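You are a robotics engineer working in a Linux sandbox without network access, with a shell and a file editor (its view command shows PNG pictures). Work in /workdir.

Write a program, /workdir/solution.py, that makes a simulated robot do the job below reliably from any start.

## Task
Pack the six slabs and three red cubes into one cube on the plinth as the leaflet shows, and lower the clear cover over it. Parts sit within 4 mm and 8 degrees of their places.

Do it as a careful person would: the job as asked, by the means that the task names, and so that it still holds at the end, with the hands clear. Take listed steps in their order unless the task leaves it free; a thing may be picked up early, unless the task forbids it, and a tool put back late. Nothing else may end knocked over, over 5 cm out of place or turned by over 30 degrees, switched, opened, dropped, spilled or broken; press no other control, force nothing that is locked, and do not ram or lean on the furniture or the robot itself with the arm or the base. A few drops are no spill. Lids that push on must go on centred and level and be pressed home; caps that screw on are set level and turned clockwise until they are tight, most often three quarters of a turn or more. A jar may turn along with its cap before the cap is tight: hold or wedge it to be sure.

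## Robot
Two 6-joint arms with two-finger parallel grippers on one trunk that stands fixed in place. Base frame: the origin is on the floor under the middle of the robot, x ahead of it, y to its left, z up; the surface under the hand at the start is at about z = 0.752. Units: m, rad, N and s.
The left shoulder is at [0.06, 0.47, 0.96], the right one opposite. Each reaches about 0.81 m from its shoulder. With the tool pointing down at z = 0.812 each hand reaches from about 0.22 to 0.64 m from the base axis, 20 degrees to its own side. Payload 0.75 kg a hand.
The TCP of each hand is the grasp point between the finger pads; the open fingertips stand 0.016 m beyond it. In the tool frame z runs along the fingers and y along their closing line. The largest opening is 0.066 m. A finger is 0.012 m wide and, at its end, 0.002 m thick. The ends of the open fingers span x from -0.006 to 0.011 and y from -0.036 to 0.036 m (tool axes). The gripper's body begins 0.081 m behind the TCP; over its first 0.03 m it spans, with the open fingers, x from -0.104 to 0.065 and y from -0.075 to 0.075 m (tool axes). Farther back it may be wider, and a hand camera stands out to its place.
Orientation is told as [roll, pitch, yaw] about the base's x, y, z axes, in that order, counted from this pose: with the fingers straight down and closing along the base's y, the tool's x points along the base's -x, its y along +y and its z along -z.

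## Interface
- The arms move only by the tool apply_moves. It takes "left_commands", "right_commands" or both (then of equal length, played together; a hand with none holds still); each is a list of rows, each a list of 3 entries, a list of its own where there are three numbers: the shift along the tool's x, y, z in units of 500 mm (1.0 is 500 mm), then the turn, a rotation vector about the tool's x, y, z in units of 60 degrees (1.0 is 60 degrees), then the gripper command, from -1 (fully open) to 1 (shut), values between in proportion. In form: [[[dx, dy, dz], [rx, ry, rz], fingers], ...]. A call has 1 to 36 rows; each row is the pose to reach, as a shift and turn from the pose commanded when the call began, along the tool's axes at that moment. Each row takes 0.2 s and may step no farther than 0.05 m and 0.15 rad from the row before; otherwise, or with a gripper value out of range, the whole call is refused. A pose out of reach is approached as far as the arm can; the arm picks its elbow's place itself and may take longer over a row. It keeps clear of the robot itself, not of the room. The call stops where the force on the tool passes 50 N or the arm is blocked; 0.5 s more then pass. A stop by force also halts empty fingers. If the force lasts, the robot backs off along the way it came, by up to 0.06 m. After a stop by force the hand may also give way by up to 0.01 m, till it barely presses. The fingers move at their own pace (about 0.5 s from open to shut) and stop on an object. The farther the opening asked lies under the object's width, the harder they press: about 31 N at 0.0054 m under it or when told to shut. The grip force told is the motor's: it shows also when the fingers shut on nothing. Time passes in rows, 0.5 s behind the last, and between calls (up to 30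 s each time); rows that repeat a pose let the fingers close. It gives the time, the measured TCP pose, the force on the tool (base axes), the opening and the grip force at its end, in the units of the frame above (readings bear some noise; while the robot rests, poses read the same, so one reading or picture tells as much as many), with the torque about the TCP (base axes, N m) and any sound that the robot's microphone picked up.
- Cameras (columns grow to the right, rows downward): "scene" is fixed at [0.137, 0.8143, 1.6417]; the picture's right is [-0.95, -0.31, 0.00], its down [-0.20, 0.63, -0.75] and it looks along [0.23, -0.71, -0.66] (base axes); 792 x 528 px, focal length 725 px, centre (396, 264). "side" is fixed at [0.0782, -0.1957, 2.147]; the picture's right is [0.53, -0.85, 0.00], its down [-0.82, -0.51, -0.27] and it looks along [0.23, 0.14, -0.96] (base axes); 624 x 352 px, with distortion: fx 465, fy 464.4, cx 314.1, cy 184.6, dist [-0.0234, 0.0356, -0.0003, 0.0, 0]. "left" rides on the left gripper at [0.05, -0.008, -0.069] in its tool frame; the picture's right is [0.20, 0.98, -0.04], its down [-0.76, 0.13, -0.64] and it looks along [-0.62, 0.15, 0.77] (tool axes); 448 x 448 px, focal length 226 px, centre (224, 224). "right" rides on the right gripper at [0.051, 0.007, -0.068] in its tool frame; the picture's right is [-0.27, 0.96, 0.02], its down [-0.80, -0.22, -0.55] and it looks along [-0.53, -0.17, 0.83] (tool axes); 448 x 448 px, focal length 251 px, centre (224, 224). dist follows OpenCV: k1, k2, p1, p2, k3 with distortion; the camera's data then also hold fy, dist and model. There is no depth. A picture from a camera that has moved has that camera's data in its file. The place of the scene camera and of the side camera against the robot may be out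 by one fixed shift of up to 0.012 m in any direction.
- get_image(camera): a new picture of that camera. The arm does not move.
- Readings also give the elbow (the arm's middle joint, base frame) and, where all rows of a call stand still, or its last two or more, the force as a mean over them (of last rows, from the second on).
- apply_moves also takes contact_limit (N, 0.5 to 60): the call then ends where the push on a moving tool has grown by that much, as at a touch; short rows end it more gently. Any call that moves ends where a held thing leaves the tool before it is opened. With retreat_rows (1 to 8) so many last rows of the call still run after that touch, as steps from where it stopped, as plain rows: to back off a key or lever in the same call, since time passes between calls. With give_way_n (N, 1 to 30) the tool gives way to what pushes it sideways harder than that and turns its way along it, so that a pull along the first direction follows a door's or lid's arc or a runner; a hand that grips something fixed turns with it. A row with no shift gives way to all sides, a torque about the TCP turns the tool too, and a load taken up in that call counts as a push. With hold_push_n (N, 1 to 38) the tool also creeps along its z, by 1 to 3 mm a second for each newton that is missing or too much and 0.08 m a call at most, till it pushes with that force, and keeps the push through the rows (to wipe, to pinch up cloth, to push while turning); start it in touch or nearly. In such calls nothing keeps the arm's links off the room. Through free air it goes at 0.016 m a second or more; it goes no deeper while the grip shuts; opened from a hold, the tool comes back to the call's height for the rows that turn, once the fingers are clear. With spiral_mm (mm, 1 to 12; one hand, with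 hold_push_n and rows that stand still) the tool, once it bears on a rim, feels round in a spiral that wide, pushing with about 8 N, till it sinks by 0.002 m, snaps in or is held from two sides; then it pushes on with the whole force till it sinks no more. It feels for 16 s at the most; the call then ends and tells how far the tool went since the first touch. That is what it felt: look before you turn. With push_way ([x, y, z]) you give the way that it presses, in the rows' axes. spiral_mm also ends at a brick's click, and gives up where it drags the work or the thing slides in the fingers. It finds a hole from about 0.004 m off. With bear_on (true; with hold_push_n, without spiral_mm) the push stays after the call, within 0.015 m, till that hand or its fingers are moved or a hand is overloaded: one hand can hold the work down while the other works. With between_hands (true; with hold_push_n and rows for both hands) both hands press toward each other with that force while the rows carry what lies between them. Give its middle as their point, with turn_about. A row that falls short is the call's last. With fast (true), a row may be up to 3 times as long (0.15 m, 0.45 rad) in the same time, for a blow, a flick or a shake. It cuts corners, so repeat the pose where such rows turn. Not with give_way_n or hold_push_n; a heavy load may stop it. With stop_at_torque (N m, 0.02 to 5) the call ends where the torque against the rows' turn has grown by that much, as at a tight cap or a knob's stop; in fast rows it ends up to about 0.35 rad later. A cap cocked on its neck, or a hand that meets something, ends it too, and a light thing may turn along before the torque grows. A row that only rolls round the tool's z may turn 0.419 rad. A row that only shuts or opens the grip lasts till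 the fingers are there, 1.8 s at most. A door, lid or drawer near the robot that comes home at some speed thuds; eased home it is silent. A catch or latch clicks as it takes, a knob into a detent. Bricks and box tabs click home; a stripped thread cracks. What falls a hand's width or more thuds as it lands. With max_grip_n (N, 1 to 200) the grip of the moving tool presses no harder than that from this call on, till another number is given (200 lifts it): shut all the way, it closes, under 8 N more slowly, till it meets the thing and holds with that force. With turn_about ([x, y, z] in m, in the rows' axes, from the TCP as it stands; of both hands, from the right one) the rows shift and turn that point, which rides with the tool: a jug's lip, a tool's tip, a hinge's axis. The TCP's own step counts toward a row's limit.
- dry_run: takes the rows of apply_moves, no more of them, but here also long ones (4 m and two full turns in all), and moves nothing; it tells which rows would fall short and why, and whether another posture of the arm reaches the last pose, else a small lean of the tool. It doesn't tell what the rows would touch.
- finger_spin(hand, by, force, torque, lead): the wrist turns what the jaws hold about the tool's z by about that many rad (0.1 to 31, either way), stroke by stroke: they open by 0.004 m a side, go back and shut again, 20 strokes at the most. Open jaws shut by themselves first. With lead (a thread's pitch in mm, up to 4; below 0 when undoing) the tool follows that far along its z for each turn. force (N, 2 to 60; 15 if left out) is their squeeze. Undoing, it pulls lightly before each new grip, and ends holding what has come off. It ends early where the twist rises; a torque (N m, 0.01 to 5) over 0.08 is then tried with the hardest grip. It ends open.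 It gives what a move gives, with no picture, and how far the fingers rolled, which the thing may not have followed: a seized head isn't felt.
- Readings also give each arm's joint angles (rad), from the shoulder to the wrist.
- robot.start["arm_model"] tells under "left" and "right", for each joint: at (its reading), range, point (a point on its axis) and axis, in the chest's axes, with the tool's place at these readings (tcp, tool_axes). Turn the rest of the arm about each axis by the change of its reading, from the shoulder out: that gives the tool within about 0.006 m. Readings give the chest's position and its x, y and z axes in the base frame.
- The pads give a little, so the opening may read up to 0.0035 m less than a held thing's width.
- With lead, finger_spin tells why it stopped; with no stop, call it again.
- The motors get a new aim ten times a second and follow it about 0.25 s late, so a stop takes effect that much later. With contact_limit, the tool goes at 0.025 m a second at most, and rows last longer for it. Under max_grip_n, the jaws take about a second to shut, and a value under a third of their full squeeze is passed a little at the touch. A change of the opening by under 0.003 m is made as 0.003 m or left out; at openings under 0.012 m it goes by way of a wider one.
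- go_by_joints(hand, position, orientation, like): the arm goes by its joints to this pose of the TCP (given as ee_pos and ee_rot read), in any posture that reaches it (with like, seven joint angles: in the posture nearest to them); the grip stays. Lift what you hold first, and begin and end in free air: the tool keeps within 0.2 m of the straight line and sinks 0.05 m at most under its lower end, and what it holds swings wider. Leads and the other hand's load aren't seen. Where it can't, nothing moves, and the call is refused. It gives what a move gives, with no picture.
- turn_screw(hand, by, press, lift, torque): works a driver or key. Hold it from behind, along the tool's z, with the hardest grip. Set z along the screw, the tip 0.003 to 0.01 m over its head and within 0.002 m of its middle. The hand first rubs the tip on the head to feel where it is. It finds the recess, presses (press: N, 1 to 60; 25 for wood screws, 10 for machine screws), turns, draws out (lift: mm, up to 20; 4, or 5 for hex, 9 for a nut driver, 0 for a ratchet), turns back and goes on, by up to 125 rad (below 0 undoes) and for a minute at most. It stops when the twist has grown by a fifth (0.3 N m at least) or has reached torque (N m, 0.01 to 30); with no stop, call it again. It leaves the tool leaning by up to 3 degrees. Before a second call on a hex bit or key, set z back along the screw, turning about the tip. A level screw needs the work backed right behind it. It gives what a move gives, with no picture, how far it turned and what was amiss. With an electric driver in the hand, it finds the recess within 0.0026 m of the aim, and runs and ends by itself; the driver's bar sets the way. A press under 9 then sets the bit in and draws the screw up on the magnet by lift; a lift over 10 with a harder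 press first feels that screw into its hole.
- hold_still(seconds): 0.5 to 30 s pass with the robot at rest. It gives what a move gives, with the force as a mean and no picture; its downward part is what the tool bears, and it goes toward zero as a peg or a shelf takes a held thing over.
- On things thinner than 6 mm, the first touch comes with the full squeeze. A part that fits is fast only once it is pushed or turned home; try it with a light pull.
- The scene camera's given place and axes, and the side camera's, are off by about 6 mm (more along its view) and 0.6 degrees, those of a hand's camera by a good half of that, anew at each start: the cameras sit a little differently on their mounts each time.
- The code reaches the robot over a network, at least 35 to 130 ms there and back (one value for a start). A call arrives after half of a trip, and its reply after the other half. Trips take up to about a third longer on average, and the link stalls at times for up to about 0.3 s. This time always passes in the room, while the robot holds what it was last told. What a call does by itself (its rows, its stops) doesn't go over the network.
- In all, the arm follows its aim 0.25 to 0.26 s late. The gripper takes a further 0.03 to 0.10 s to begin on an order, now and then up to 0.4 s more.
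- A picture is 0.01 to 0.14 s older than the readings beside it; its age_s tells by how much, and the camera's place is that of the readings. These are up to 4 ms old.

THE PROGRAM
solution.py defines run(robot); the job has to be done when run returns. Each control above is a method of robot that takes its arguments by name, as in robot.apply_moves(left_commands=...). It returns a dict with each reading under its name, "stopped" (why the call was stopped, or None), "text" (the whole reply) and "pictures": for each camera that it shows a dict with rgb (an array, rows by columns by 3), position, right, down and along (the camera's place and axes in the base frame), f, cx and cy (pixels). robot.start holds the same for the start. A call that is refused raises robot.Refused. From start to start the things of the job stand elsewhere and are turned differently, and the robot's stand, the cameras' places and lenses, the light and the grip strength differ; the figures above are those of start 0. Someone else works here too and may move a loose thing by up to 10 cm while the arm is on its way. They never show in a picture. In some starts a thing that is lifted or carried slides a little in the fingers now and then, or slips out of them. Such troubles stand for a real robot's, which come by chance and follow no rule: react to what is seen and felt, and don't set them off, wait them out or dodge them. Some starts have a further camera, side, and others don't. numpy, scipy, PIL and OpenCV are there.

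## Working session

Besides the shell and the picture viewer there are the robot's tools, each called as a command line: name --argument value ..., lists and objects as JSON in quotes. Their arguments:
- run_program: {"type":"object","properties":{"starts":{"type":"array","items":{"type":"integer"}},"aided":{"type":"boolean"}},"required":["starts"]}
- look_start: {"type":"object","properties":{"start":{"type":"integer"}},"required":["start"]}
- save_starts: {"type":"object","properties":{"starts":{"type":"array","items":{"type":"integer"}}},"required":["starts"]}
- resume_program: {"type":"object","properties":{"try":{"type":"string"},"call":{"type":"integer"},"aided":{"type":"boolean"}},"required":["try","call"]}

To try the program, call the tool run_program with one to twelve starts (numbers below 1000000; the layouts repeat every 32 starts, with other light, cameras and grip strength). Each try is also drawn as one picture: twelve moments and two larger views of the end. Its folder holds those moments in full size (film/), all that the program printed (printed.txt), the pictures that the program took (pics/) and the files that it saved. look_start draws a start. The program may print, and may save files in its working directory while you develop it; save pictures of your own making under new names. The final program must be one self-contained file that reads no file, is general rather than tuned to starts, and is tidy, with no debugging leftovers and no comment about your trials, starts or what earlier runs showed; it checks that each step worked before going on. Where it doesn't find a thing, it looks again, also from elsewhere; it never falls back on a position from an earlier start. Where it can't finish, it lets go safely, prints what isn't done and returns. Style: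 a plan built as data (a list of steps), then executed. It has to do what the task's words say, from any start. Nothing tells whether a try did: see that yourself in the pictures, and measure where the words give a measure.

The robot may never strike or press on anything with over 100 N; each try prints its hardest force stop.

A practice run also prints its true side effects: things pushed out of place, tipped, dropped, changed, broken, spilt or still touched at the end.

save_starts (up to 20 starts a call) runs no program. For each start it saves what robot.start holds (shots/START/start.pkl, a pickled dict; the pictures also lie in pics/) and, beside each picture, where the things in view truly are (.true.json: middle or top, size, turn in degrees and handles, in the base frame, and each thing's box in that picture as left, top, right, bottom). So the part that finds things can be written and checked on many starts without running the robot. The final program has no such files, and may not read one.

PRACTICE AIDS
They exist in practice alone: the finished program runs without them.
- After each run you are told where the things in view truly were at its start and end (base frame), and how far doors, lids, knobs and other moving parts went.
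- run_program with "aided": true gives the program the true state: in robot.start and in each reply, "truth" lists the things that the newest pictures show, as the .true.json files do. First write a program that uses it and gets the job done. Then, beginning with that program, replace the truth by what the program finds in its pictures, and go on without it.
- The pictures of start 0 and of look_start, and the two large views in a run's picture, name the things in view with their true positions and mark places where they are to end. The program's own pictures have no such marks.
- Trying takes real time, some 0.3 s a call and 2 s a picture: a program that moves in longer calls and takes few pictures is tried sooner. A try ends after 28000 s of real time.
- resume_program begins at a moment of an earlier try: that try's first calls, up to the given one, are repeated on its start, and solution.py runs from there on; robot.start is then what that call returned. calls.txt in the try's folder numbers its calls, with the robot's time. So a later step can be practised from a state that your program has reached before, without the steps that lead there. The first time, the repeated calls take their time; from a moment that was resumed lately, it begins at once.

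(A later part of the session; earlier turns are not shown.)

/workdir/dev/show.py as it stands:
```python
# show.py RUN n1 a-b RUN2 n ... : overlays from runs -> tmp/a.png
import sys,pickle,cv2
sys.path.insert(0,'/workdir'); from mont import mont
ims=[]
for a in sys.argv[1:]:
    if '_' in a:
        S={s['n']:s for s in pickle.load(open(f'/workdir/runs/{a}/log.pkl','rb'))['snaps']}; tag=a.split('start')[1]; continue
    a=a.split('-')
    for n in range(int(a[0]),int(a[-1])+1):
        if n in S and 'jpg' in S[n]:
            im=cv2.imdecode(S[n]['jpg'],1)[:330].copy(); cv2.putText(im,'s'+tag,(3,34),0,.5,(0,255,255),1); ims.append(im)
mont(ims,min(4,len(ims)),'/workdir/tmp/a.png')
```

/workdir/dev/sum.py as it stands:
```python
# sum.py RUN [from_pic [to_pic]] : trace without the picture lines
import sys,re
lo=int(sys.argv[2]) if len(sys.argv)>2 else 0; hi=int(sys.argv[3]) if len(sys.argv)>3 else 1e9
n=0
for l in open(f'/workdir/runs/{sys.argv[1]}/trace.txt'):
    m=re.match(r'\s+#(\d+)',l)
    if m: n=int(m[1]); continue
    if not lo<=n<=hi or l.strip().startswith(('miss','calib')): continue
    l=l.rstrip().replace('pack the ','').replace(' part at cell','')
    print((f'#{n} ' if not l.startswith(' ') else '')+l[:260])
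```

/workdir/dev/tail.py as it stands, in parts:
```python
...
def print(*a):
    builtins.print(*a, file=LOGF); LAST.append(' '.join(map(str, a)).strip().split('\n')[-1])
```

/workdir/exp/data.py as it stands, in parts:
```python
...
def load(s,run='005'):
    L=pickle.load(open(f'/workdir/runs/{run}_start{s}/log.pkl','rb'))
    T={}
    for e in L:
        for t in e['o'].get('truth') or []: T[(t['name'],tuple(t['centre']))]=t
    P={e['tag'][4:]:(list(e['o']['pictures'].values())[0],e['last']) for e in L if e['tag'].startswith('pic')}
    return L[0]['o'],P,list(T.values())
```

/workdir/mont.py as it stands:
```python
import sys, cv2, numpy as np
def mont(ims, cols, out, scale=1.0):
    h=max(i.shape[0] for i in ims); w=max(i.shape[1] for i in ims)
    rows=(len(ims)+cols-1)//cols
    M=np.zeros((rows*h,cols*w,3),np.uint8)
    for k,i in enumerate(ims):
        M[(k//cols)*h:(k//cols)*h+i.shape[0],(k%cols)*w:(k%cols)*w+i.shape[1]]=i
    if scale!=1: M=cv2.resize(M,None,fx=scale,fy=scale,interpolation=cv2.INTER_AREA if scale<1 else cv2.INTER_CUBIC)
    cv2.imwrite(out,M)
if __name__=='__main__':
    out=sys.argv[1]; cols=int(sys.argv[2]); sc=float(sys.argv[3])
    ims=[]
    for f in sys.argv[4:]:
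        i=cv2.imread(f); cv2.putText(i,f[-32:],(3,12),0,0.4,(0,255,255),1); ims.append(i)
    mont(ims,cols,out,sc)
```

```bash
cd /workdir && cat dev/lib.py; cat > dev/mv.py <<'EOF'
import sys,pickle,numpy as np
np.set_printoptions(suppress=True,linewidth=200,precision=1)
L=pickle.load(open(f'/workdir/runs/{sys.argv[1]}/log.pkl','rb')); a,b=map(int,sys.argv[2].split('-'))
for m in L['moves']:
    if a<=m['n']<=b and 'q1' in m:
        print(m['n'],m['kind'][:3],'want',(m['aim']-m['q0'])*1e3,'got',(m['q1']-m['q0'])*1e3,'dc',((m['c1']-m['c0'])*1e3)[1:3],'lag',(m['q1']-m['c1'])*1e3,'L%.2f'%m['load'])
EOF
python3 dev/mv.py 009_start3 154-163; python3 dev/mv.py 009_start2 178-185; python3 dev/mv.py 009_start1 147-155
```

```text
import sys,glob,time,pickle,os
sys.path.insert(0,'/workdir'); sys.path.insert(0,'/workdir/exp')
TR=[]
def trace(*a): TR.append(a)
for _f in sorted(glob.glob('/workdir/src/*.py')): exec(compile(open(_f).read(),_f,'exec'))
from mont import mont
np.set_printoptions(suppress=True,linewidth=220,precision=3)
COL=dict(red=(0,0,255),green=(0,255,0),blue=(255,128,0),cream=(255,0,255),board=(255,255,0),plinth=(0,255,255),cover=(255,255,255),fingers=(0,128,255))
def draw(scene,view,text='',z=2,bodies=None):
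    im=cv2.resize(np.uint8(255*(view.colours[...,::-1]/255)**.75),None,fx=z,fy=z,interpolation=cv2.INTER_CUBIC)
    B=scene.known() if bodies is None else bodies
    if B:
        S,_=scene.sample(view,B)
        if len(S.points):
            m,su,_=view.measure(S,2.5)
            for u,o,ok in zip(view.project(S.points),S.owner,(su>.5)&(abs(m)<1.5)):
                cv2.circle(im,tuple(np.int32(((u+.5)*z-.5).round()).tolist()),1,(0,255,0) if ok else (255,0,255),-1)
    cv2.putText(im,text,(3,16),0,.55,(0,255,255),1)
    return im
class Dummy:
    Refused=RuntimeError
    def __init__(s,start): s.start=start
def load_run(run):
    L=pickle.load(open(f'/workdir/runs/{run}/log.pkl','rb')); return L,{s['n']:s for s in L['snaps']}
def restore(L,s,job=None):
    job=job or Job(Dummy(L['start'])); it=job.belief.items
    job.belief.restore(s['state'])
    for i,p in zip(it,s['parents']):
        if p is not None: i.parent=it[p]
    for b,(k,f) in zip(job.scene.bodies,s['bodies']): b.known=k; b.shape=FORMS[b.kind][f]
    job.scene.sought=s.get('sought')
    for b,l in zip(job.scene.bodies,s.get('free',s.get('level',[]))): b.freedom=(LOOSE,LEVEL,WEDGED)[int(l)]
    for a,(ang,o) in zip(job.arms,s['arms']): a.linkage.angles=ang; a.opening=o
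    job.arm=[a for a in job.arms if a.side==s['arm']][0]
    job.held=next((b for b in job.scene.bodies if b.parent is job.arm.tool),None)
    return job
def picture(s): return dict(s['pic'],rgb=cv2.imdecode(s['png'],1))
154 run want [  2.8  14.8  16.2  -7.8 -44.2  12.6] got [  5.7  15.8  15.2 -12.3 -36.8  18.1] dc [52.1 22.4] lag [ 0.9  6.6 -1.9 -1.2 10.9  2.4] L0.51
155 tri want [-1.9  0.   0.  -0.7 -6.9  0. ] got [-0.3  3.3  0.1 -2.  -6.5  4.7] dc [0. 0.] lag [ 3.1  9.9 -2.3  2.9  7.6  3.5] L0.51
156 run want [ -2.9  19.7  36.8  -2.5 -64.7   8. ] got [  0.6  23.9  29.3  -7.5 -55.6  10.6] dc [23.8 35.2] lag [ 5.   9.8 -8.5 -1.6 12.6 -0.5] L0.51
158 tri want [  7.    5.9   0.    1.1 -11.1   0. ] got [  3.3  -0.5  13.9  -3.1 -20.1   7.8] dc [4.7 0. ] lag [-1.4  4.8  3.8 -3.7  1.8  2.5] L0.51
159 tri want [ 3.9  0.   0.   0.6 -4.6  0. ] got [  4.    2.1   7.5  -2.6 -12.4   5. ] dc [0. 0.] lag [-1.9  7.1  8.4 -1.6 -5.5  3.3] L0.51
160 tri want [ 0.5  0.   0.  -0.  -3.9  0. ] got [ 1.9  0.5  0.5 -5.4  0.6  3.7] dc [0. 0.] lag [-1.9  7.5  9.1 -1.6 -3.5  3. ] L0.51
161 tri want [-0.1  0.   0.  -0.2 -4.5  0. ] got [ 3.3  0.3  0.7 -6.1  1.2  6. ] dc [0. 0.] lag [-0.3  7.4  9.7 -1.6 -0.1  4.6] L0.51
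162 tri want [-1.   0.   0.  -0.4 -4.8  0. ] got [ 1.7  2.9 -1.8 -5.4  2.3  1.1] dc [0. 0.] lag [ 2.6 10.   7.2 -0.5  4.8 -0.2] L0.51
163 run want [ -0.  -39.  -36.5   6.1  74.3 -14.8] got [  0.  -38.4 -35.9  10.5  73.4 -18.6] dc [-72.7 -46.2] lag [ 1.5 46.2 15.6  2.2 -5.5 -0.3] L0.50
163 run want [  10.6   18.4 -196.8  171.8  241.3  -47.9] got [  12.5   16.6 -192.   170.3  239.   -47.4] dc [  58.8 -196.1] lag [-0.2  3.9 19.7 -3.7 -6.8  4. ] L0.52
178 run want [  3.2  24.8  -0.8  -1.  -17.1   4.3] got [  4.1  17.    0.9  -1.1 -22.9   7.6] dc [16.8  9.7] lag [-1.1 -1.9 16.7  3.2 -2.3  0.1] L0.53
179 tri want [-0.7  7.1  0.  -0.1  4.5  0. ] got [ 0.4  5.8  3.3 -0.6 -0.8  0.4] dc [5.7 0. ] lag [ -0.4  -0.7  18.3   2.6 -12.4  -0.8] L0.53
180 run want [ -2.6  24.7  22.9   4.5 -40.9  -6.7] got [ -1.3  19.1  33.9   0.9 -50.6  -5.2] dc [18.2 41.2] lag [ 2.8  0.3  9.9 -5.8 -6.2  5. ] L0.53
182 tri want [ 9.7  3.8  0.   1.9 -7.6  0. ] got [ 7.1 11.5 -1.1  4.2  0.3  1.1] dc [3.1 0. ] lag [-1.5  6.5 13.7 -2.1 -2.3  3.6] L0.53
183 tri want [  2.2   0.    0.    0.3 -12.2   0. ] got [ 2.2  0.9 -2.5  0.2  0.2 -0.4] dc [0. 0.] lag [-1.   7.5 11.7 -3.   7.8  2. ] L0.53
184 tri want [  0.7   0.    0.    0.  -10.2   0. ] got [  0.5   0.9  -1.1   0.4 -12.4   1.2] dc [0. 0.] lag [-1.4  6.7 12.9 -2.6  2.7  1.8] L0.53
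185 run want [  0.  -31.7 -45.5   3.3  76.8  -8.9] got [ -0.2 -30.1 -47.6   2.9  81.4  -9.8] dc [-72.6 -48. ] lag [-2.2 49.4 12.9 -2.5  0.1  2.6] L0.52
185 run want [  -2.9   49.5 -280.   110.7  239.8  -31.4] got [  -1.7   51.1 -282.6  110.7  242.1  -33.4] dc [  92.9 -282.1] lag [ 2.8  7.6 12.4 -2.2 -2.2  1.5] L0.55
147 run want [  4.   17.8   9.2  -4.9 -22.9  -6.8] got [  3.5  17.1  14.2  -5.4 -29.7  -7.3] dc [23.6 14.8] lag [-2.4  5.4  4.   2.8 -3.3  2.9] L0.55
148 run want [ -2.3  21.2  24.7   2.7 -42.4  -6.2] got [ -1.2  20.2  27.6   4.6 -46.5 -10.8] dc [25.3 24.1] lag [ 2.6  5.   1.9 -0.2 -0.6 -1. ] L0.55
150 tri want [7.3 2.7 0.  1.4 0.8 0. ] got [ 2.   1.9  7.2  2.  -2.5  1.2] dc [2.1 0. ] lag [-3.5  7.4  4.2 -0.7 -5.8  1.5] L0.55
151 tri want [ 4.7  0.   0.   0.9 -6.8  0. ] got [  1.7   1.    5.1   2.6 -10.4  -1.6] dc [0. 0.] lag [-4.8 13.2  1.3 -0.7  3.9 -0.2] L0.55
152 tri want [ 2.8  0.   0.   0.5 -3.4  0. ] got [-0.2 -1.6  3.7  3.1 -3.8 -0.6] dc [0. 0.] lag [-6.8 14.4 -0.7 -1.1  7.4  0.1] L0.55
153 tri want [ 3.6  0.   0.   0.7 -3.   0. ] got [  3.9  -3.9   8.1   0.1 -13.1  -0.2] dc [0. 0.] lag [-5.3 12.3  3.3 -4.7 -0.3  0.5] L0.55
154 tri want [0.1 0.  0.  0.1 7.3 0. ] got [ 0.6 -2.5  6.1  6.8  1.  -4.8] dc [0. 0.] lag [-5.1 13.8  1.4  1.3 -5.3 -4.1] L0.55
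155 run want [ -0.  -28.2 -49.2   0.2  77.4  -0.9] got [  1.2 -27.6 -52.2   4.1  82.1  -6.6] dc [-64.8 -61.4] lag [-0.8 50.3 12.   1.8  0.2 -2.2] L0.55
155 run want [  69.8  -28.1 -137.     8.3  159.4   68.6] got [  68.3  -28.6 -150.1    6.   172.7   66.2] dc [ -27.5 -140. ] lag [-3.5 49.2  1.9 -4.4  8.8 -5.6] L0.54
```

```bash
cd /workdir && cat > dev/mv.py <<'EOF'
import sys,pickle,numpy as np
np.set_printoptions(suppress=True,linewidth=200,precision=1)
L=pickle.load(open(f'/workdir/runs/{sys.argv[1]}/log.pkl','rb')); a,b=map(int,sys.argv[2].split('-'))
M=L['moves']
f=lambda v:' '.join('%5.1f'%x for x in v*1e3)
for m,n in zip(M,M[1:]):
    if a<=m['n']<=b and 'q1' in m and n['side']==m['side']:
        q=n['q0']
        print(m['n'],m['kind'][:3],'want',f(m['aim']-m['q0']),'| got',f(q-m['q0']),'| lag',f(q-m['c1']),'L%.2f'%m['load'])
EOF
python3 dev/mv.py 009_start3 154-162; python3 dev/mv.py 009_start2 178-184; python3 dev/mv.py 009_start1 147-154;  python3 dev/mv.py 009_start0 160-166
```

```text
154 run want   2.8  14.8  16.2  -7.8 -44.2  12.6 | got   3.8  15.8  14.8  -6.8 -39.1  14.5 | lag  -0.9   6.6  -2.4   4.3   8.5  -1.3 L0.51
155 tri want  -1.9   0.0   0.0  -0.7  -6.9   0.0 | got  -2.0   3.0  -0.2   3.5  -9.8   0.8 | lag   1.4   9.6  -2.6   8.4   4.3  -0.5 L0.51
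156 run want  -2.9  19.7  36.8  -2.5 -64.7   8.0 | got  -0.6  24.2  27.7  -1.2 -55.1   5.9 | lag   3.7  10.0 -10.1   4.6  13.1  -5.3 L0.51
158 tri want   7.0   5.9   0.0   1.1 -11.1   0.0 | got   1.8  -0.3  11.0   2.1 -18.7   3.7 | lag  -2.8   5.0   0.9   1.5   3.2  -1.6 L0.51
159 tri want   3.9   0.0   0.0   0.6  -4.6   0.0 | got   2.5   2.0   7.7   2.7 -14.2   0.9 | lag  -3.4   7.0   8.6   3.7  -7.3  -0.7 L0.51
160 tri want   0.5   0.0   0.0  -0.0  -3.9   0.0 | got   0.1   0.1   0.4   0.6  -0.8  -0.6 | lag  -3.7   7.1   8.9   4.3  -4.9  -1.3 L0.51
161 tri want  -0.1   0.0   0.0  -0.2  -4.5   0.0 | got   0.9  -0.0   0.0   0.1  -0.0  -0.1 | lag  -2.7   7.1   9.0   4.6  -1.3  -1.4 L0.51
162 tri want  -1.0   0.0   0.0  -0.4  -4.8   0.0 | got   1.1   4.8  -3.6  -3.2  -1.6  -0.4 | lag   2.0  11.9   5.4   1.6   1.0  -1.8 L0.51
178 run want   3.2  24.8  -0.8  -1.0 -17.1   4.3 | got   3.8  18.2  -0.8  -1.2 -22.2   6.3 | lag  -1.4  -0.8  15.0   3.2  -1.6  -1.2 L0.53
179 tri want  -0.7   7.1   0.0  -0.1   4.5   0.0 | got   0.4   5.9   2.3  -0.3   1.3   0.2 | lag  -0.5  -0.6  17.3   3.0 -10.3  -1.0 L0.53
180 run want  -2.6  24.7  22.9   4.5 -40.9  -6.7 | got  -2.1  16.9  38.8   1.9 -53.1  -7.7 | lag   2.0  -1.9  14.8  -4.7  -8.8   2.5 L0.53
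182 tri want   9.7   3.8   0.0   1.9  -7.6   0.0 | got   7.2  11.6  -0.6   3.3   0.4  -0.0 | lag  -1.4   6.6  14.2  -3.0  -2.3   2.5 L0.53
183 tri want   2.2   0.0   0.0   0.3 -12.2   0.0 | got   1.8  -0.9  -0.2   0.3  -0.5  -1.8 | lag  -1.3   5.7  14.0  -3.0   7.0   0.7 L0.53
184 tri want   0.7   0.0   0.0   0.0 -10.2   0.0 | got   0.3   1.1  -1.5   0.4 -12.3   1.0 | lag  -1.6   6.9  12.5  -2.6   2.9   1.7 L0.53
147 run want   4.0  17.8   9.2  -4.9 -22.9  -6.8 | got   3.8  21.9   8.5  -7.7 -26.2  -9.3 | lag  -2.1  10.1  -1.6   0.5   0.2   1.0 L0.55
148 run want  -2.3  21.2  24.7   2.7 -42.4  -6.2 | got  -0.7  22.8  22.8   3.3 -42.2  -9.4 | lag   3.2   7.6  -2.9  -1.5   3.7   0.3 L0.55
150 tri want   7.3   2.7   0.0   1.4   0.8   0.0 | got   2.7   6.6  -0.9   0.0   5.9   1.1 | lag  -2.7  12.1  -3.9  -2.7   2.5   1.4 L0.55
151 tri want   4.7   0.0   0.0   0.9  -6.8   0.0 | got   2.2   3.9  -0.6  -0.5  -5.8  -0.7 | lag  -4.3  16.0  -4.4  -3.9   8.5   0.7 L0.55
152 tri want   2.8   0.0   0.0   0.5  -3.4   0.0 | got   0.2   0.2  -0.3   0.1  -0.7  -0.1 | lag  -6.4  16.2  -4.8  -4.2  10.5   0.6 L0.55
153 tri want   3.6   0.0   0.0   0.7  -3.0   0.0 | got   3.6   0.0   0.0  -0.6  -6.9   0.1 | lag  -5.7  16.3  -4.8  -5.4   6.0   0.7 L0.55
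154 tri want   0.1   0.0   0.0   0.1   7.3   0.0 | got   3.3  -3.2   7.6   4.6  -0.5  -1.5 | lag  -2.4  13.1   2.8  -0.9  -6.8  -0.7 L0.55
160 run want   2.9  15.2  12.2  -4.4 -28.0   3.8 | got   1.6  13.8  12.5  -4.9 -27.1   3.1 | lag  -3.3   4.3  -0.7   2.8   4.4  -3.9 L0.52
161 tri want   2.7   2.4   0.0   0.5  -2.2   0.0 | got   2.2   1.5   1.1  -1.0  -3.1   3.7 | lag  -3.3   3.9   0.4   1.4   3.1  -0.2 L0.52
162 run want  -3.1  27.2  21.2   6.4 -43.1  -1.6 | got  -3.8  28.5  27.8   7.8 -50.1  -4.6 | lag   0.8   7.0   5.6  -0.7  -3.5   0.4 L0.52
164 tri want   9.3   0.0   0.0   1.7  -6.0   0.0 | got   5.4   2.5  -1.0   2.8  -0.2  -0.2 | lag  -4.0   9.6   4.7   0.8   1.1   0.2 L0.52
165 tri want   3.5   0.0   0.0   0.5  -6.2   0.0 | got   0.5   0.3  -0.6  -0.0   0.3  -0.1 | lag  -6.3   9.9   4.1   0.4   6.3   0.2 L0.52
166 tri want   3.2   0.0   0.0   0.5  -5.9   0.0 | got   6.0  -0.4   0.4   2.5  -6.1  -5.6 | lag  -2.8   9.5   4.6   2.5   5.0  -5.4 L0.52
```

```bash
cd /workdir && python3 dev/sum.py 009_start4; echo ======; python3 dev/sum.py 009_start5 | cut -c1-220
```

```text
#0 STEP find the things of the job call 0 k 1.000
#12 STEP draw the plinth into reach call 39 k 0.980
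  route [455.2 67.8] [323.2 19.8] [323.2 19.8]
  grip left plinth [455.2 67.8 755.4] lean 0 -0 w [18.2 32.2] cost 0.5
  gripped [18.2 17.7]
#21 STEP cream (1, 0, 0) call 65 k 0.980
  grip right cream [423.8 -87.7 766.9] lean 0 0 w [46.7 60.7] cost 0.3
  gripped [46.7 45.1]
#29 Setback in 'cream (1, 0, 0)': the part caught on something
#29 STEP cream (1, 0, 0) call 86 k 0.980
  grip right cream [468.2 -154.9 766.2] lean 0 -0 w [46.5 60.5] cost 0.0
  gripped [46.5 45.1]
#43 Setback in 'cream (1, 0, 0)': the part caught on something
#43 STEP cream (1, 0, 0) call 123 k 0.977
  grip right cream [340.4 -300.4 757.4] lean 0 -0 w [46.5 60.5] cost 0.0
#51 Setback in 'cream (1, 0, 0)': the cream thing is no longer where it was
#51 STEP cream (1, 0, 0) call 147 k 0.977
  grip right cream [311.1 -149.4 756.7] lean 0 -0 w [46.5 60.5] cost 0.0
  gripped [46.5 45.1]
#65 Setback in 'cream (1, 0, 0)': the part caught on something
#65 STEP cream (1, 0, 0) call 179 k 0.978
  grip right cream [277.7 -230.4 756.7] lean 0 -0 w [46.5 60.5] cost 0.0
  gripped [46.5 45.1]
#79 Setback in 'cream (1, 0, 0)': the part caught on something
#79 STEP cream (1, 0, 0) call 215 k 0.978
  grip right cream [343.0 -299.7 758.1] lean 0 -0 w [46.5 60.5] cost 0.0
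  gripped [46.5 45.1]
#92 Setback in 'cream (1, 0, 0)': the part caught on something
#92 STEP cream (1, 0, 0) call 250 k 0.978
#95 Not done: cream (1, 0, 0); red (0, 0, 0); red (1, 1, 1); green (1, 2, 0); blue (0, 1, 0); cream (0, 1, 2); green (0, 0, 1); blue (2, 0, 1); red (2, 2, 2); push the plinth back to where it stood; lower the cover over the cube
======
#0 STEP find the things of the job call 0 k 1.000
#14 STEP draw the plinth into reach call 44 k 0.946
  route [493.9 -54.7] [313.9 -6.7] [313.9 -6.7]
  grip right plinth [493.9 -54.7 757.2] lean 0 0 w [17.6 31.6] cost 0.5
  gripped [17.6 17.4]
#23 STEP draw the plinth into reach call 72 k 0.949
  route [329.1 -13.9] [311.1 -7.9] [311.1 -7.9]
  grip right plinth [329.1 -13.9 755.1] lean 0 0 w [17.6 31.6] cost 0.2
  gripped [17.6 17.4]
#32 STEP cream (1, 0, 0) call 96 k 0.950
  grip right cream [391.0 -199.3 766.9] lean 0 0 w [45.2 59.2] cost 0.0
  gripped [45.2 44.0]
  SEEN [317.6 -10.2] cr[0.3 -0.7 0.4] y-0 t0
  TRUE [314.0 -11.0] cr[0.6 -0.6 0.0] y0 t0
#43 STEP red (0, 0, 0) call 126 k 0.949
  grip left red [372.7 98.1 765.7] lean 0 0 w [22.4 36.4] cost 0.3
  gripped [22.4 21.5]
  SEEN [317.9 -12.0] cr[0.3 -0.5 0.7] y-0 t0 re[0.8 -0.4 0.1] y0 t0
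  TRUE [314.0 -11.0] cr[0.7 -0.6 0.0] y0 t0 re[0.7 -0.7 0.0] y0 t0
#60 STEP red (1, 1, 1) call 169 k 0.948
  grip left red [391.3 150.0 764.8] lean 0 -0 w [22.4 36.4] cost 0.0
#64 Setback in 'red (1, 1, 1)': the work is not where it was
#64 STEP red (1, 1, 1) call 176 k 0.948
  grip left red [455.7 63.8 764.7] lean 0 -0 w [22.4 36.4] cost 0.0
  gripped [22.4 21.5]
  SEEN [318.1 -11.9] cr[0.4 -1.1 0.7] y0 t0 re[0.8 -1.2 0.2] y0 t0 re[-0.5 0.8 0.1] y-0 t0
  TRUE [314.0 -11.0] cr[0.7 -0.6 0.1] y0 t0 re[0.6 -0.8 0.1] y0 t0 re[-0.3 1.0 0.3] y0 t0
#80 STEP green (1, 2, 0) call 215 k 0.947
  grip left green [556.4 113.0 776.3] lean 18 -18 w [45.1 59.1] cost 0.4
  gripped [45.1 44.0]
  SEEN [318.0 -12.4] cr[0.3 -1.0 0.7] y-0 t0 re[0.6 -0.7 0.2] y-0 t0 re[-0.5 -0.8 0.5] y-0 t0 gr[0.4 0.1 0.3] y-0 t0
  TRUE [314.0 -11.0] cr[0.7 -0.6 0.1] y0 t0 re[0.6 -0.8 0.1] y0 t0 re[0.3 -1.0 0.3] y1 t0 gr[0.6 -0.2 -0.3] y0 t0
#93 STEP blue (0, 1, 0) call 248 k 0.947
  grip left blue [458.1 181.9 776.9] lean 0 -0 w [45.1 59.1] cost 0.1
  gripped [45.1 44.0]
  SEEN [320.1 -15.5] cr[0.5 -0.3 0.7] y-0 t0 re[0.4 -0.2 0.2] y0 t0 re[0.2 -0.6 0.6] y-0 t0 gr[0.3 0.0 0.1] y-0 t0 bl[0.1 -0.3 0.2] y0 t0
  TRUE [316.0 -14.0] cr[0.5 -0.9 0.1] y0 t0 re[1.4 -1.1 0.1] y0 t0 re[1.2 -0.7 0.4] y0 t0 gr[1.0 -0.4 -0.3] y0 t0 bl[1.0 -0.9 -0.3] y0 t0
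#107 STEP cream (0, 1, 2) call 284 k 0.946
  grip right cream [390.3 -290.4 766.3] lean 0 -0 w [45.0 59.0] cost 0.3
  gripped [45.0 44.0]
#114 Setback in 'cream (0, 1, 2)': the part caught on something
#114 STEP cream (0, 1, 2) call 302 k 0.946
  grip right cream [283.5 -146.9 756.3] lean 0 -0 w [45.0 59.0] cost 0.0
  gripped [45.0 44.0]
  SEEN [320.1 -14.7] cr[0.4 -0.6 0.6] y-0 t0 re[0.9 -0.5 0.3] y-0 t0 re[0.4 -0.5 0.6] y0 t0 gr[1.6 -3.3 0.1] y-1 t0 bl[0.6 -0.0 0.5] y0 t0 cr[-0.3 -6.2 3.1] y0 t4
  TRUE [316.0 -14.0] cr[0.5 -0.9 0.1] y0 t0 re[1.4 -1.1 0.1] y0 t0 re[0.4 -5.1 0.4] y0 t4 gr[1.0 -0.5 1.7] y0 t11 bl[1.0 -0.9 -0.3] y0 t0 cr[0.8 -7.1 1.6] y0 t4
#134 STEP green (1, 2, 0) call 355 k 0.946
  grip left cream [310.6 -6.7 822.3] lean 0 -0 w [45.1 59.1] cost 0.8
  gripped [45.1 44.4]
#141 Setback in 'green (1, 2, 0)': row 1 steps farther than a row can; nothing moved
#141 STEP green (1, 2, 0) call 379 k 0.946
  grip left blue [302.1 2.1 785.8] lean 0 0 w [45.1 59.1] cost 0.6
#141 Setback in 'green (1, 2, 0)': row 1 steps farther than a row can; nothing moved
#141 STEP green (1, 2, 0) call 380 k 0.946
  grip left blue [302.1 2.1 785.8] lean 0 -0 w [45.1 59.1] cost 0.6
#141 Setback in 'green (1, 2, 0)': row 1 steps farther than a row can; nothing moved
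#141 STEP green (1, 2, 0) call 381 k 0.946
  grip left blue [302.1 2.1 785.8] lean 18 -18 w [45.1 59.1] cost 1.2
#141 Setback in 'green (1, 2, 0)': row 1 steps farther than a row can; nothing moved
#141 STEP green (1, 2, 0) call 382 k 0.946
  grip left blue [302.1 2.1 785.8] lean 18 18 w [45.1 59.1] cost 1.2
#141 Setback in 'green (1, 2, 0)': row 1 steps farther than a row can; nothing moved
#141 STEP green (1, 2, 0) call 383 k 0.946
#141 Setback in 'green (1, 2, 0)': row 1 steps farther than a row can; nothing moved
#141 Not done: green (1, 2, 0); cream (0, 1, 2); green (0, 0, 1); blue (2, 0, 1); red (2, 2, 2); push the plinth back to where it stood; lower the cover over the cube; take the hands clear
```

```bash
cd /workdir && sed -n '/STEP pack the blue part at cell (2, 0, 1) call 48/,$p' runs/009_start2/trace.txt | cut -c1-330
```

```text
STEP pack the blue part at cell (2, 0, 1) call 483 k 0.986
   shove right blue [ 1.1  6.5 -0. ] [ 11.   63.  -76.9] -21.228370877125737
   #189 c489 r k13 gr3/6 pl4/9 cr2/6 re3/9 bo2/7
      miss [-1.1 -1.7 -1.0] [-0.4 -0.0 -0.4]
   #190 c491 r k13 gr2/5 pl4/9 cr2/7 re3/9 bo3/7
      miss [1.4 0.5 1.4] [0.2 -0.6 -0.9]
   #191 c496 r k13 bl9/9 gr10/8 pl3/8 cr9/9 re7/9 bo6/9 bo3/9
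   #192 c498 r k13 bl6/9 gr9/9 pl3/9 cr10/9 re7/8 bo2/9 bo7/9
   #193 c500 r k13 bl7/9 gr7/9 pl3/9 co5/9 cr10/9 re7/9 bo7/9
  SEEN [340.9 -8.2] cr[0.2 -0.6 0.8] y-0 t1 re[0.6 -0.7 0.1] y0 t0 re[0.4 -0.3 1.2] y-0 t0 gr[0.4 -0.4 0.5] y-0 t0 bl[-0.0 -0.5 0.1] y0 t0 cr[-0.3 -0.6 0.7] y-0 t0 gr[-0.9 -1.3 0.5] y-0 t0 bl[1.6 0.0 0.3] y-0 t0 re[1.6 0.1 -0.1] y-1 t0
  TRUE [339.0 -8.0] cr[-0.5 -0.4 0.3] y0 t0 re[-0.6 0.1 0.3] y0 t0 re[0.2 -1.0 0.6] y23 t0 gr[0.3 -0.2 0.5] y1 t0 bl[0.4 -0.7 0.5] y0 t0 cr[-0.3 -0.8 -0.0] y0 t0 gr[-1.1 -1.0 -0.2] y0 t0 bl[1.8 0.1 -0.2] y0 t0 re[1.6 0.1 -0.0] y-1 t0
STEP push the plinth back to where it stood call 500 k 0.985
  route [340.9 -8.2] [340.9 3.8] [376.9 39.8]
   shove right plinth [36. 48.  0.] [ 21.2  14.7 -96.6] -22.698644703584307
   #194 c504 r k13 bl3/9 bl0/9 gr10/8 pl3/9 co1/0 cr3/8 cr1/4 re5/9 bo0/9 | bl3/9 bl0/9 gr10/8 pl3/9 cr3/8 re5/9 bo0/9
      miss [0.5 1.5 0.4] [0.1 -0.2 -0.1]
   #195 c509 r k13 bl7/9 gr10/9 pl3/9 cr7/9 re5/9 bo6/9 bo4/9
   #196 c511 r k13 bl9/9 gr10/8 pl4/8 cr7/9 re7/9 bo7/9
   #197 c513 r k13 bl10/9 gr10/9 pl3/9 cr9/9 re7/9 bo4/9 bo2/9
  SEEN [375.2 37.9] cr[0.2 -0.5 0.8] y-0 t1 re[0.3 -0.4 -0.0] y0 t0 re[0.4 -0.3 1.2] y-0 t0 gr[0.4 -0.3 0.5] y-0 t0 bl[-0.0 -0.5 0.1] y0 t0 cr[-0.3 -0.9 0.8] y0 t0 gr[-0.5 -0.8 0.6] y0 t0 bl[1.4 0.1 0.3] y-0 t0 re[1.0 0.1 -0.0] y-1 t0
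  TRUE [374.0 39.0] cr[-0.9 -1.2 0.3] y0 t0 re[-0.8 -1.0 0.3] y0 t0 re[-0.8 -1.2 0.7] y34 t0 gr[-0.3 -0.8 0.5] y1 t0 bl[-1.0 -1.7 0.5] y0 t0 cr[-0.7 -1.2 0.0] y0 t0 gr[-1.2 -1.6 -0.2] y0 t0 bl[0.4 -0.4 -0.2] y0 t0 re[0.0 -0.2 0.0] y-1 t0
STEP lower the cover over the cube call 513 k 0.985
  grip right cover [509.6 -190.4 801.8] lean 18 18 w [23.3 37.3] cost 0.4
   #198 c518 r k13 pl1/9 co10/9 bo7/9
   #199 c521 r k13 co7/9 bo6/9
      miss [1.6 -1.1 -1.4] [-0.0 0.0 0.0]
   #200 c523 r k13 co6/9 bo7/9
      miss [-0.2 -0.4 0.2] [0.0 0.1 -0.0]
   #201 c525 r k13 co6/9 bo6/8
      miss [0.1 0.4 0.6] [0.2 0.1 0.1]
  gripped [23.3 22.5]
   #202 c528 r k13 bl2/9 pl3/1 co5/9 cr5/5 re10/9 bo4/9 bo3/9 | bl2/9 co5/9 re10/9 bo4/9 bo3/9 | AGAIN plinth 0.36/0.00>0.74/2
   #203 c530 r k13 bl2/9 pl3/5 co5/9 cr6/5 re10/9 bo4/9 bo3/9 | bl2/9 co5/9 re10/9 bo4/9 bo3/9 | AGAIN plinth 0.37/0.00>0.71/2
      miss [0.6 1.1 4.4] [0.3 0.1 -0.3] held [-13.6 -0.3 62.2] [17.9 -0.7]
   #204 c532 r k13 bl2/8 pl3/7 co5/9 cr5/5 re10/9 bo4/9 bo3/9 | bl2/7 pl3/7 co5/9 re10/9 bo4/9 bo3/9
      miss [1.2 0.8 4.8] [0.3 0.2 0.0] held [-13.6 -0.3 62.1] [17.9 -0.8]
   #205 c533 r k13 bl2/9 pl3/6 co5/9 cr5/4 re10/7 bo4/9 bo3/9 | bl2/9 pl3/6 co5/9 re10/7 bo4/9 bo3/9
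      miss [1.0 1.1 2.6] [0.3 0.2 0.3] held [-13.6 -0.3 62.1] [17.9 -0.8]
   #206 c535 r k13 bl2/9 pl3/6 co5/9 cr5/4 re10/8 bo4/9 bo3/9 | bl2/9 pl3/6 co5/9 re10/8 bo4/9 bo3/9 | AGAIN plinth 0.26/0.67>0.94/2
      miss [0.4 1.2 4.3] [0.5 0.2 0.5] held [-13.6 -0.3 62.1] [17.9 -0.9]
   #207 c537 r k13 bl2/9 pl3/6 co5/9 cr5/4 re10/9 bo4/9 bo3/9 | bl2/9 pl2/8 co5/9 re10/9 bo4/9 bo3/9
      miss [-0.3 0.6 5.3] [0.5 0.2 0.4] held [-13.6 -0.2 62.1] [17.9 -0.9]
   #208 c538 r k13 bl2/9 pl3/6 co5/9 cr5/4 re10/9 bo4/9 bo3/9 | bl2/9 pl2/8 co5/9 re10/9 bo4/9 bo3/9
      miss [-0.7 0.5 1.2] [0.5 0.2 0.2] held [-13.6 -0.2 62.1] [17.9 -0.9]
   #209 c540 r k13 bl2/8 pl2/4 co5/9 cr5/4 re10/7 bo3/9 bo3/9 | bl2/9 co5/9 re10/9 bo3/9 bo3/9
      miss [-1.1 0.5 1.2] [0.3 -0.1 0.3] held [-13.6 -0.2 62.1] [17.8 -0.9]
   #210 c542 r k13 bl1/9 pl2/0 co5/9 cr6/5 re10/9 bo3/9 bo2/9 | bl1/9 co5/9 cr6/5 re10/9 bo3/9 bo2/9
      miss [-1.0 -0.9 -0.3] [-0.2 -0.1 0.2] held [-13.1 -0.2 62.2] [17.6 -0.8]
   #211 c544 r k13 bl1/9 pl2/0 co5/9 cr6/5 re10/9 bo3/9 bo2/9 | bl1/9 co5/9 cr6/5 re10/9 bo3/9 bo2/9
      miss [-0.8 -1.0 0.8] [-0.6 -0.2 0.5] held [-12.8 -0.2 62.4] [17.1 -0.8]
   #212 c546 r k13 bl2/9 gr1/9 pl2/0 co5/9 cr6/7 re10/9 bo2/9 bo2/9 | bl2/9 gr1/9 co5/9 cr6/7 re10/9 bo2/9 bo2/9
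      miss [-0.3 -0.9 0.5] [-0.6 0.1 0.4] held [-12.4 -0.2 62.5] [16.7 -0.7]
   #213 c548 r k13 bl2/7 gr1/9 pl1/8 co5/9 cr5/6 re10/9 bo1/9 bo3/9
      miss [0.1 -1.2 -0.8] [-0.8 0.1 0.1] held [-12.0 -0.1 62.6] [16.3 -0.7]
   #214 c555 r k13 bl5/9 gr5/8 pl3/3 co10/9 cr7/7 re8/9 bo6/9 | bl5/9 gr5/8 co10/9 cr7/7 re8/9 bo6/9 | AGAIN plinth 0.43/0.00>0.97/3
   #215 c557 r k13 bl5/9 gr10/9 pl3/5 co9/9 cr7/9 re4/9 bo5/9 bo7/9 | bl5/9 gr10/9 co9/9 cr7/9 re4/9 bo5/9 bo7/9 | AGAIN plinth 0.38/0.00>0.95/4
  SEEN [375.6 38.2] cr[0.2 -0.5 0.8] y-0 t1 re[0.3 -0.4 -0.0] y0 t0 re[0.4 -0.3 1.2] y-0 t0 gr[0.4 -0.3 0.5] y-0 t0 bl[-0.0 -0.5 0.1] y0 t0 cr[0.4 -0.5 0.7] y1 t0 gr[0.3 -0.6 0.6] y1 t0 bl[0.9 -0.1 0.3] y-0 t0 re[0.2 -0.4 0.2] y-1 t0 co[-0.8 0.6 0.7] y-0 t0
  TRUE [374.0 39.0] cr[-0.9 -1.2 0.3] y0 t0 re[-0.8 -1.0 0.3] y0 t0 re[-0.8 -1.2 0.7] y11 t0 gr[-1.3 -1.0 0.5] y0 t0 bl[-1.0 -1.7 0.5] y0 t0 cr[-1.2 -3.3 0.0] y1 t0 gr[-0.8 -3.6 -0.2] y1 t0 bl[-1.1 -2.8 -0.2] y0 t0 re[-1.7 -1.6 0.0] y0 t0 co[-2.5 -2.6 0.3] y1 t0
STEP take the hands clear call 557 k 0.985
The cube is packed and covered.
```

```bash
cd /workdir && awk '/#21 /{f=1} f{print} /#31 /{exit}' runs/009_start4/trace.txt | cut -c1-200; awk '/#107 /{f=1} f{print} /#135 /{exit}' runs/009_start5/trace.txt | cut -c1-200; python3 dev/mv.py 009_start4 26-30;  python3 dev/show.py 009_start4 26-29 009_start5 113 114 126-131
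```

```text
   #21 c65 l k13 pl9/8 cr5/9 cr3/9 bo3/9
STEP pack the cream part at cell (1, 0, 0) call 65 k 0.980
  grip right cream [423.8 -87.7 766.9] lean 0 0 w [46.7 60.7] cost 0.3
   #22 c68 r k13 co5/9 cr10/9 cr10/9 bo5/9
   #23 c71 r k13 co2/6 cr10/9 cr10/9 bo3/8
      miss [-1.1 0.2 -1.0] [-0.3 0.0 0.4]
   #24 c73 r k13 cr9/9 cr10/9 bo2/7
      miss [-0.5 0.9 -1.2] [-0.1 -0.1 0.2]
  gripped [46.7 45.1]
   #25 c78 r k13 pl4/7 cr7/7
   #26 c80 r k13 pl4/7 cr7/7 | AGAIN cream 0.67/0.73>0.84/4
      miss [-2.4 1.7 -0.9] [-3.3 -7.0 0.2] held [8.2 -0.8 8.7] [8.4 -0.2]
   #27 c82 r k13 pl5/7 cr6/7
      miss [0.9 -0.3 -0.3] [-3.4 -7.2 0.2] held [8.0 -0.8 8.9] [8.6 -0.2]
   #28 c84 r k13 pl5/8 cr6/7
      miss [0.3 -0.8 -0.1] [-0.2 -0.4 0.2] held [8.0 -0.7 8.9] [8.7 -0.3]
   #29 c86 r k13 pl5/8 cr6/7
      miss [-1.6 -2.1 -7.7] [-0.5 0.4 -0.1] held [8.1 -0.7 8.7] [8.6 -0.3]
Setback in 'pack the cream part at cell (1, 0, 0)': the part caught on something
STEP pack the cream part at cell (1, 0, 0) call 86 k 0.980
   #30 c89 r k13 cr6/7
   #31 c91 r k13 cr6/7
   #107 c284 l k13 bl10/9 bl4/9 gr6/9 gr8/9 pl6/9 co8/8 cr5/9 re7/9 re10/9 re6/9 bo4/9 bo7/9
  SEEN [320.1 -15.5] cr[0.5 -0.3 0.7] y-0 t0 re[0.4 -0.2 0.2] y0 t0 re[0.2 -0.6 0.6] y-0 t0 gr[0.3 0.0 0.1] y-0 t0 bl[0.1 -0.3 0.2] y0 t0
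  TRUE [316.0 -14.0] cr[0.5 -0.9 0.1] y0 t0 re[1.4 -1.1 0.1] y0 t0 re[1.2 -0.7 0.4] y0 t0 gr[1.0 -0.4 -0.3] y0 t0 bl[1.0 -0.9 -0.3] y0 t0
STEP pack the cream part at cell (0, 1, 2) call 284 k 0.946
  grip right cream [390.3 -290.4 766.3] lean 0 -0 w [45.0 59.0] cost 0.3
   #108 c287 r k13 co6/9 cr10/9 bo7/8
   #109 c290 r k13 co5/8 cr10/9 bo5/8
      miss [-0.7 -1.1 -0.1] [-0.1 0.3 0.3]
   #110 c292 r k13 cr9/9 bo4/6 | AGAIN board 0.42/0.65>0.77/6
      miss [0.3 -0.4 -0.1] [-0.0 0.1 0.0]
  gripped [45.0 44.0]
   #111 c296 r k13 gr4/9 pl2/9 cr7/7 cr6/9 re4/9 re2/9 re2/9 bo2/6 | AGAIN cream 0.67/0.72>0.82/5
   #112 c298 r k13 gr3/9 pl2/9 cr6/8 cr7/9 re3/9 re2/9 bo2/9
      miss [-0.9 -0.3 -2.0] [-0.2 -0.3 -0.1] held [6.8 -0.7 10.1] [10.3 -0.4]
   #113 c300 r k13 gr3/9 pl2/9 cr6/8 cr7/9 re3/9 re2/9 bo2/9
      miss [0.5 0.7 0.1] [-0.0 -0.1 -0.1] held [6.8 -0.7 10.1] [10.3 -0.4]
   #114 c302 r k13 gr3/9 pl2/9 cr6/8 cr7/9 re2/9 re2/9 bo2/9
      miss [0.0 -0.5 -4.6] [-0.3 -0.1 -0.1] held [6.7 -0.7 10.1] [10.6 -0.4]
Setback in 'pack the cream part at cell (0, 1, 2)': the part caught on something
STEP pack the cream part at cell (0, 1, 2) call 302 k 0.946
   #115 c306 r k13 cr6/8 bo2/9
   #116 c308 r k13 cr6/8 bo2/9
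      miss [-0.1 0.1 0.3] [-0.1 0.0 0.1] held [6.7 -0.6 10.0] [10.4 -0.3]
   #117 c310 r k13 cr6/7 bo2/9
      miss [-2.0 -2.7 -6.2] [-0.4 1.2 0.4] held [6.2 -0.5 9.8] [11.4 -0.2]
   #118 c317 r k13 pl2/9 co8/9 cr10/9 cr2/9 re4/9 bo6/9
   #119 c319 r k13 bl7/9 bl8/9 gr8/9 gr6/9 pl4/9 cr10/9 cr5/9 re8/9 re10/9 re8/9 bo6/8 bo4/9
  grip right cream [283.5 -146.9 756.3] lean 0 -0 w [45.0 59.0] cost 0.0
   #120 c321 r k13 pl1/9 co8/8 cr10/9 bo6/8
   #121 c324 r k13 cr10/9 bo6/7
      miss [-0.5 -1.2 -2.0] [-0.4 0.2 0.3]
   #122 c326 r k13 cr9/9 bo5/7
      miss [0.3 -0.7 -0.8] [-0.1 0.1 0.0]
  gripped [45.0 44.0]
   #123 c330 r k13 gr4/9 pl2/9 cr7/7 cr7/9 re4/9 re2/9 re2/9 bo2/6 | AGAIN cream 0.66/0.72>0.83/4
   #124 c332 r k13 gr3/9 pl2/9 cr6/8 cr7/9 re3/9 re2/9 bo2/9
      miss [-0.5 -0.5 -0.1] [-0.4 -0.2 -0.1] held [6.6 -0.7 11.5] [10.8 -0.2]
   #125 c334 r k13 gr3/9 pl2/9 cr6/8 cr7/9 re2/9 re2/9 bo2/9
      miss [-1.3 -1.2 -4.4] [-0.4 0.0 -0.2] held [6.4 -0.7 11.4] [10.9 -0.2]
   #126 c336 r k13 gr3/9 pl2/9 cr6/8 cr7/9 re2/9 re2/9 bo2/9
      miss [-1.1 -1.5 -4.4] [-0.5 0.1 -0.4] held [6.4 -0.7 11.4] [11.1 -0.3]
   #127 c338 r k13 gr3/9 pl2/9 cr6/8 cr7/9 re2/9 re2/9 bo2/9
      miss [-0.5 -1.3 -3.3] [-0.5 -0.6 -0.2] held [6.0 -0.7 11.3] [11.7 -0.4]
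   #128 c339 r k13 gr3/9 pl2/9 cr6/8 cr7/9 re2/9 re2/9 bo2/9
      miss [-0.3 -1.3 -5.1] [-0.5 -0.9 -0.2] held [5.9 -0.7 11.4] [12.0 -0.4]
   #129 c341 r k13 gr4/9 pl2/9 cr6/8 cr7/9 re2/9 re2/9 re2/9 bo2/9
      miss [2.0 -1.8 -3.3] [-0.7 -2.1 -0.3] held [5.1 -0.7 11.5] [13.3 -0.5]
   #130 c343 r k13 gr3/8 pl2/9 cr6/9 cr7/9 re2/9 re1/9 bo2/9
      miss [-0.1 -0.9 -1.0] [-1.2 -3.5 -0.2] held [4.1 -0.7 11.8] [14.8 -0.6]
   #131 c345 r k13 gr3/9 pl2/9 cr6/9 cr7/9 re2/9 re1/9 bo2/9
      miss [-0.0 -0.7 -0.7] [-1.1 -3.3 -0.1] held [3.9 -0.7 11.9] [14.6 -0.7]
   #132 c351 r k13 gr4/3 pl3/9 cr10/4 cr7/9 re9/9 re7/7 bo3/9 | pl3/9 cr7/9 re9/9 re7/7 bo3/9 | AGAIN green 0.40/0.00>1.00/4 | AGAIN cream 1.00/0.00>1.00/4 | AGAIN red 0.56/0.74>0.93/3
   #133 c353 r k13 gr8/9 gr3/7 pl4/9 cr10/9 cr5/9 re4/9 re6/9 bo6/9
   #134 c355 r k13 bl3/9 gr10/9 gr3/5 pl5/9 cr10/7 cr5/9 re5/9 re4/9 bo4/9 bo2/9 | bl3/9 gr10/9 pl5/9 cr10/7 cr5/9 re5/9 re4/9 bo4/9 bo2/9 | AGAIN green 0.35/0.00>0.95/3 | AGAIN cream 1.00/0.71>0.96/5
  SEEN [320.1 -14.7] cr[0.4 -0.6 0.6] y-0 t0 re[0.9 -0.5 0.3] y-0 t0 re[0.4 -0.5 0.6] y0 t0 gr[1.6 -3.3 0.1] y-1 t0 bl[0.6 -0.0 0.5] y0 t0 cr[-0.3 -6.2 3.1] y0 t4
  TRUE [316.0 -14.0] cr[0.5 -0.9 0.1] y0 t0 re[1.4 -1.1 0.1] y0 t0 re[0.4 -5.1 0.4] y0 t4 gr[1.0 -0.5 1.7] y0 t11 bl[1.0 -0.9 -0.3] y0 t0 cr[0.8 -7.1 1.6] y0 t4
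STEP pack the green part at cell (1, 2, 0) call 355 k 0.946
  grip left cream [310.6 -6.7 822.3] lean 0 -0 w [45.1 59.1] cost 0.8
   #135 c360 l k13 bl1/8 gr6/7 pl5/8 cr10/7 cr4/9 re3/9 bo2/8
26 tri want   4.9   1.6   0.0   0.9  -2.7   0.0 | got   7.2  -0.2   1.1   0.1  -2.2   6.3 | lag  -1.4   2.5   8.2  -1.4  -4.9   2.0 L0.55
27 run want  54.2  12.5  12.6 -151.6 -21.2 108.8 | got  51.8  14.5   6.5 -147.2 -17.3 108.3 | lag  -4.4   8.1  -7.1   7.7   7.4  -3.7 L0.55
28 run want   2.0  11.2   8.1 -10.0 -18.8   4.6 | got   2.0   1.7   0.3 -10.3 -11.8   3.6 | lag  -2.1  -3.5  -8.8   3.0  10.6  -4.2 L0.55
29 run want -509.9 -654.3 1260.8 -21.3 -704.7 -793.5 | got -506.8 -663.1 1261.6 -22.2 -705.1 -792.3 | lag   4.6  -5.5  -0.2   2.4   3.1  -2.0 L0.29
30 run want  -4.9  45.5   7.6 -19.6 -47.6  19.7 | got  -2.8  45.4   0.6 -18.7 -44.7  19.3 | lag   3.6   3.1  -8.0   4.3   6.4  -3.6 L0.29
```

View /workdir/tmp/a.png

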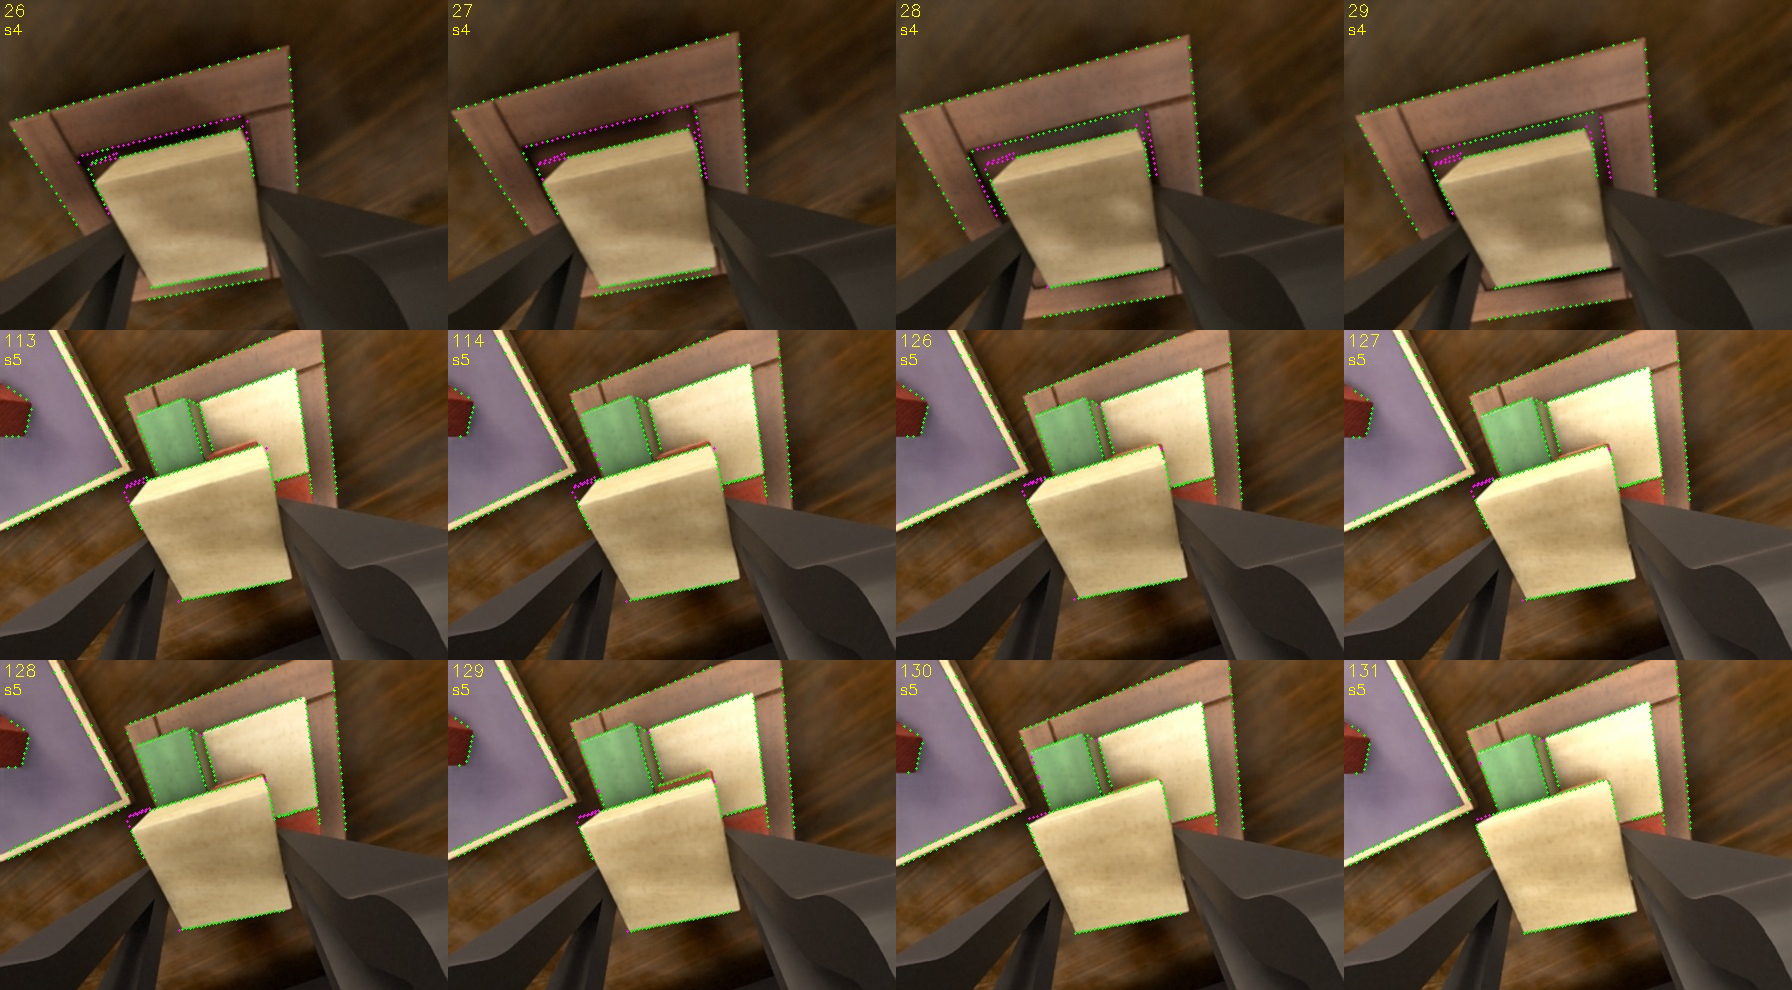

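```bash
cd /workdir && python3 dev/show.py 009_start2 197 201 202 204 207 209 210 211 212 213 214 215
```

```text
(no output)
```

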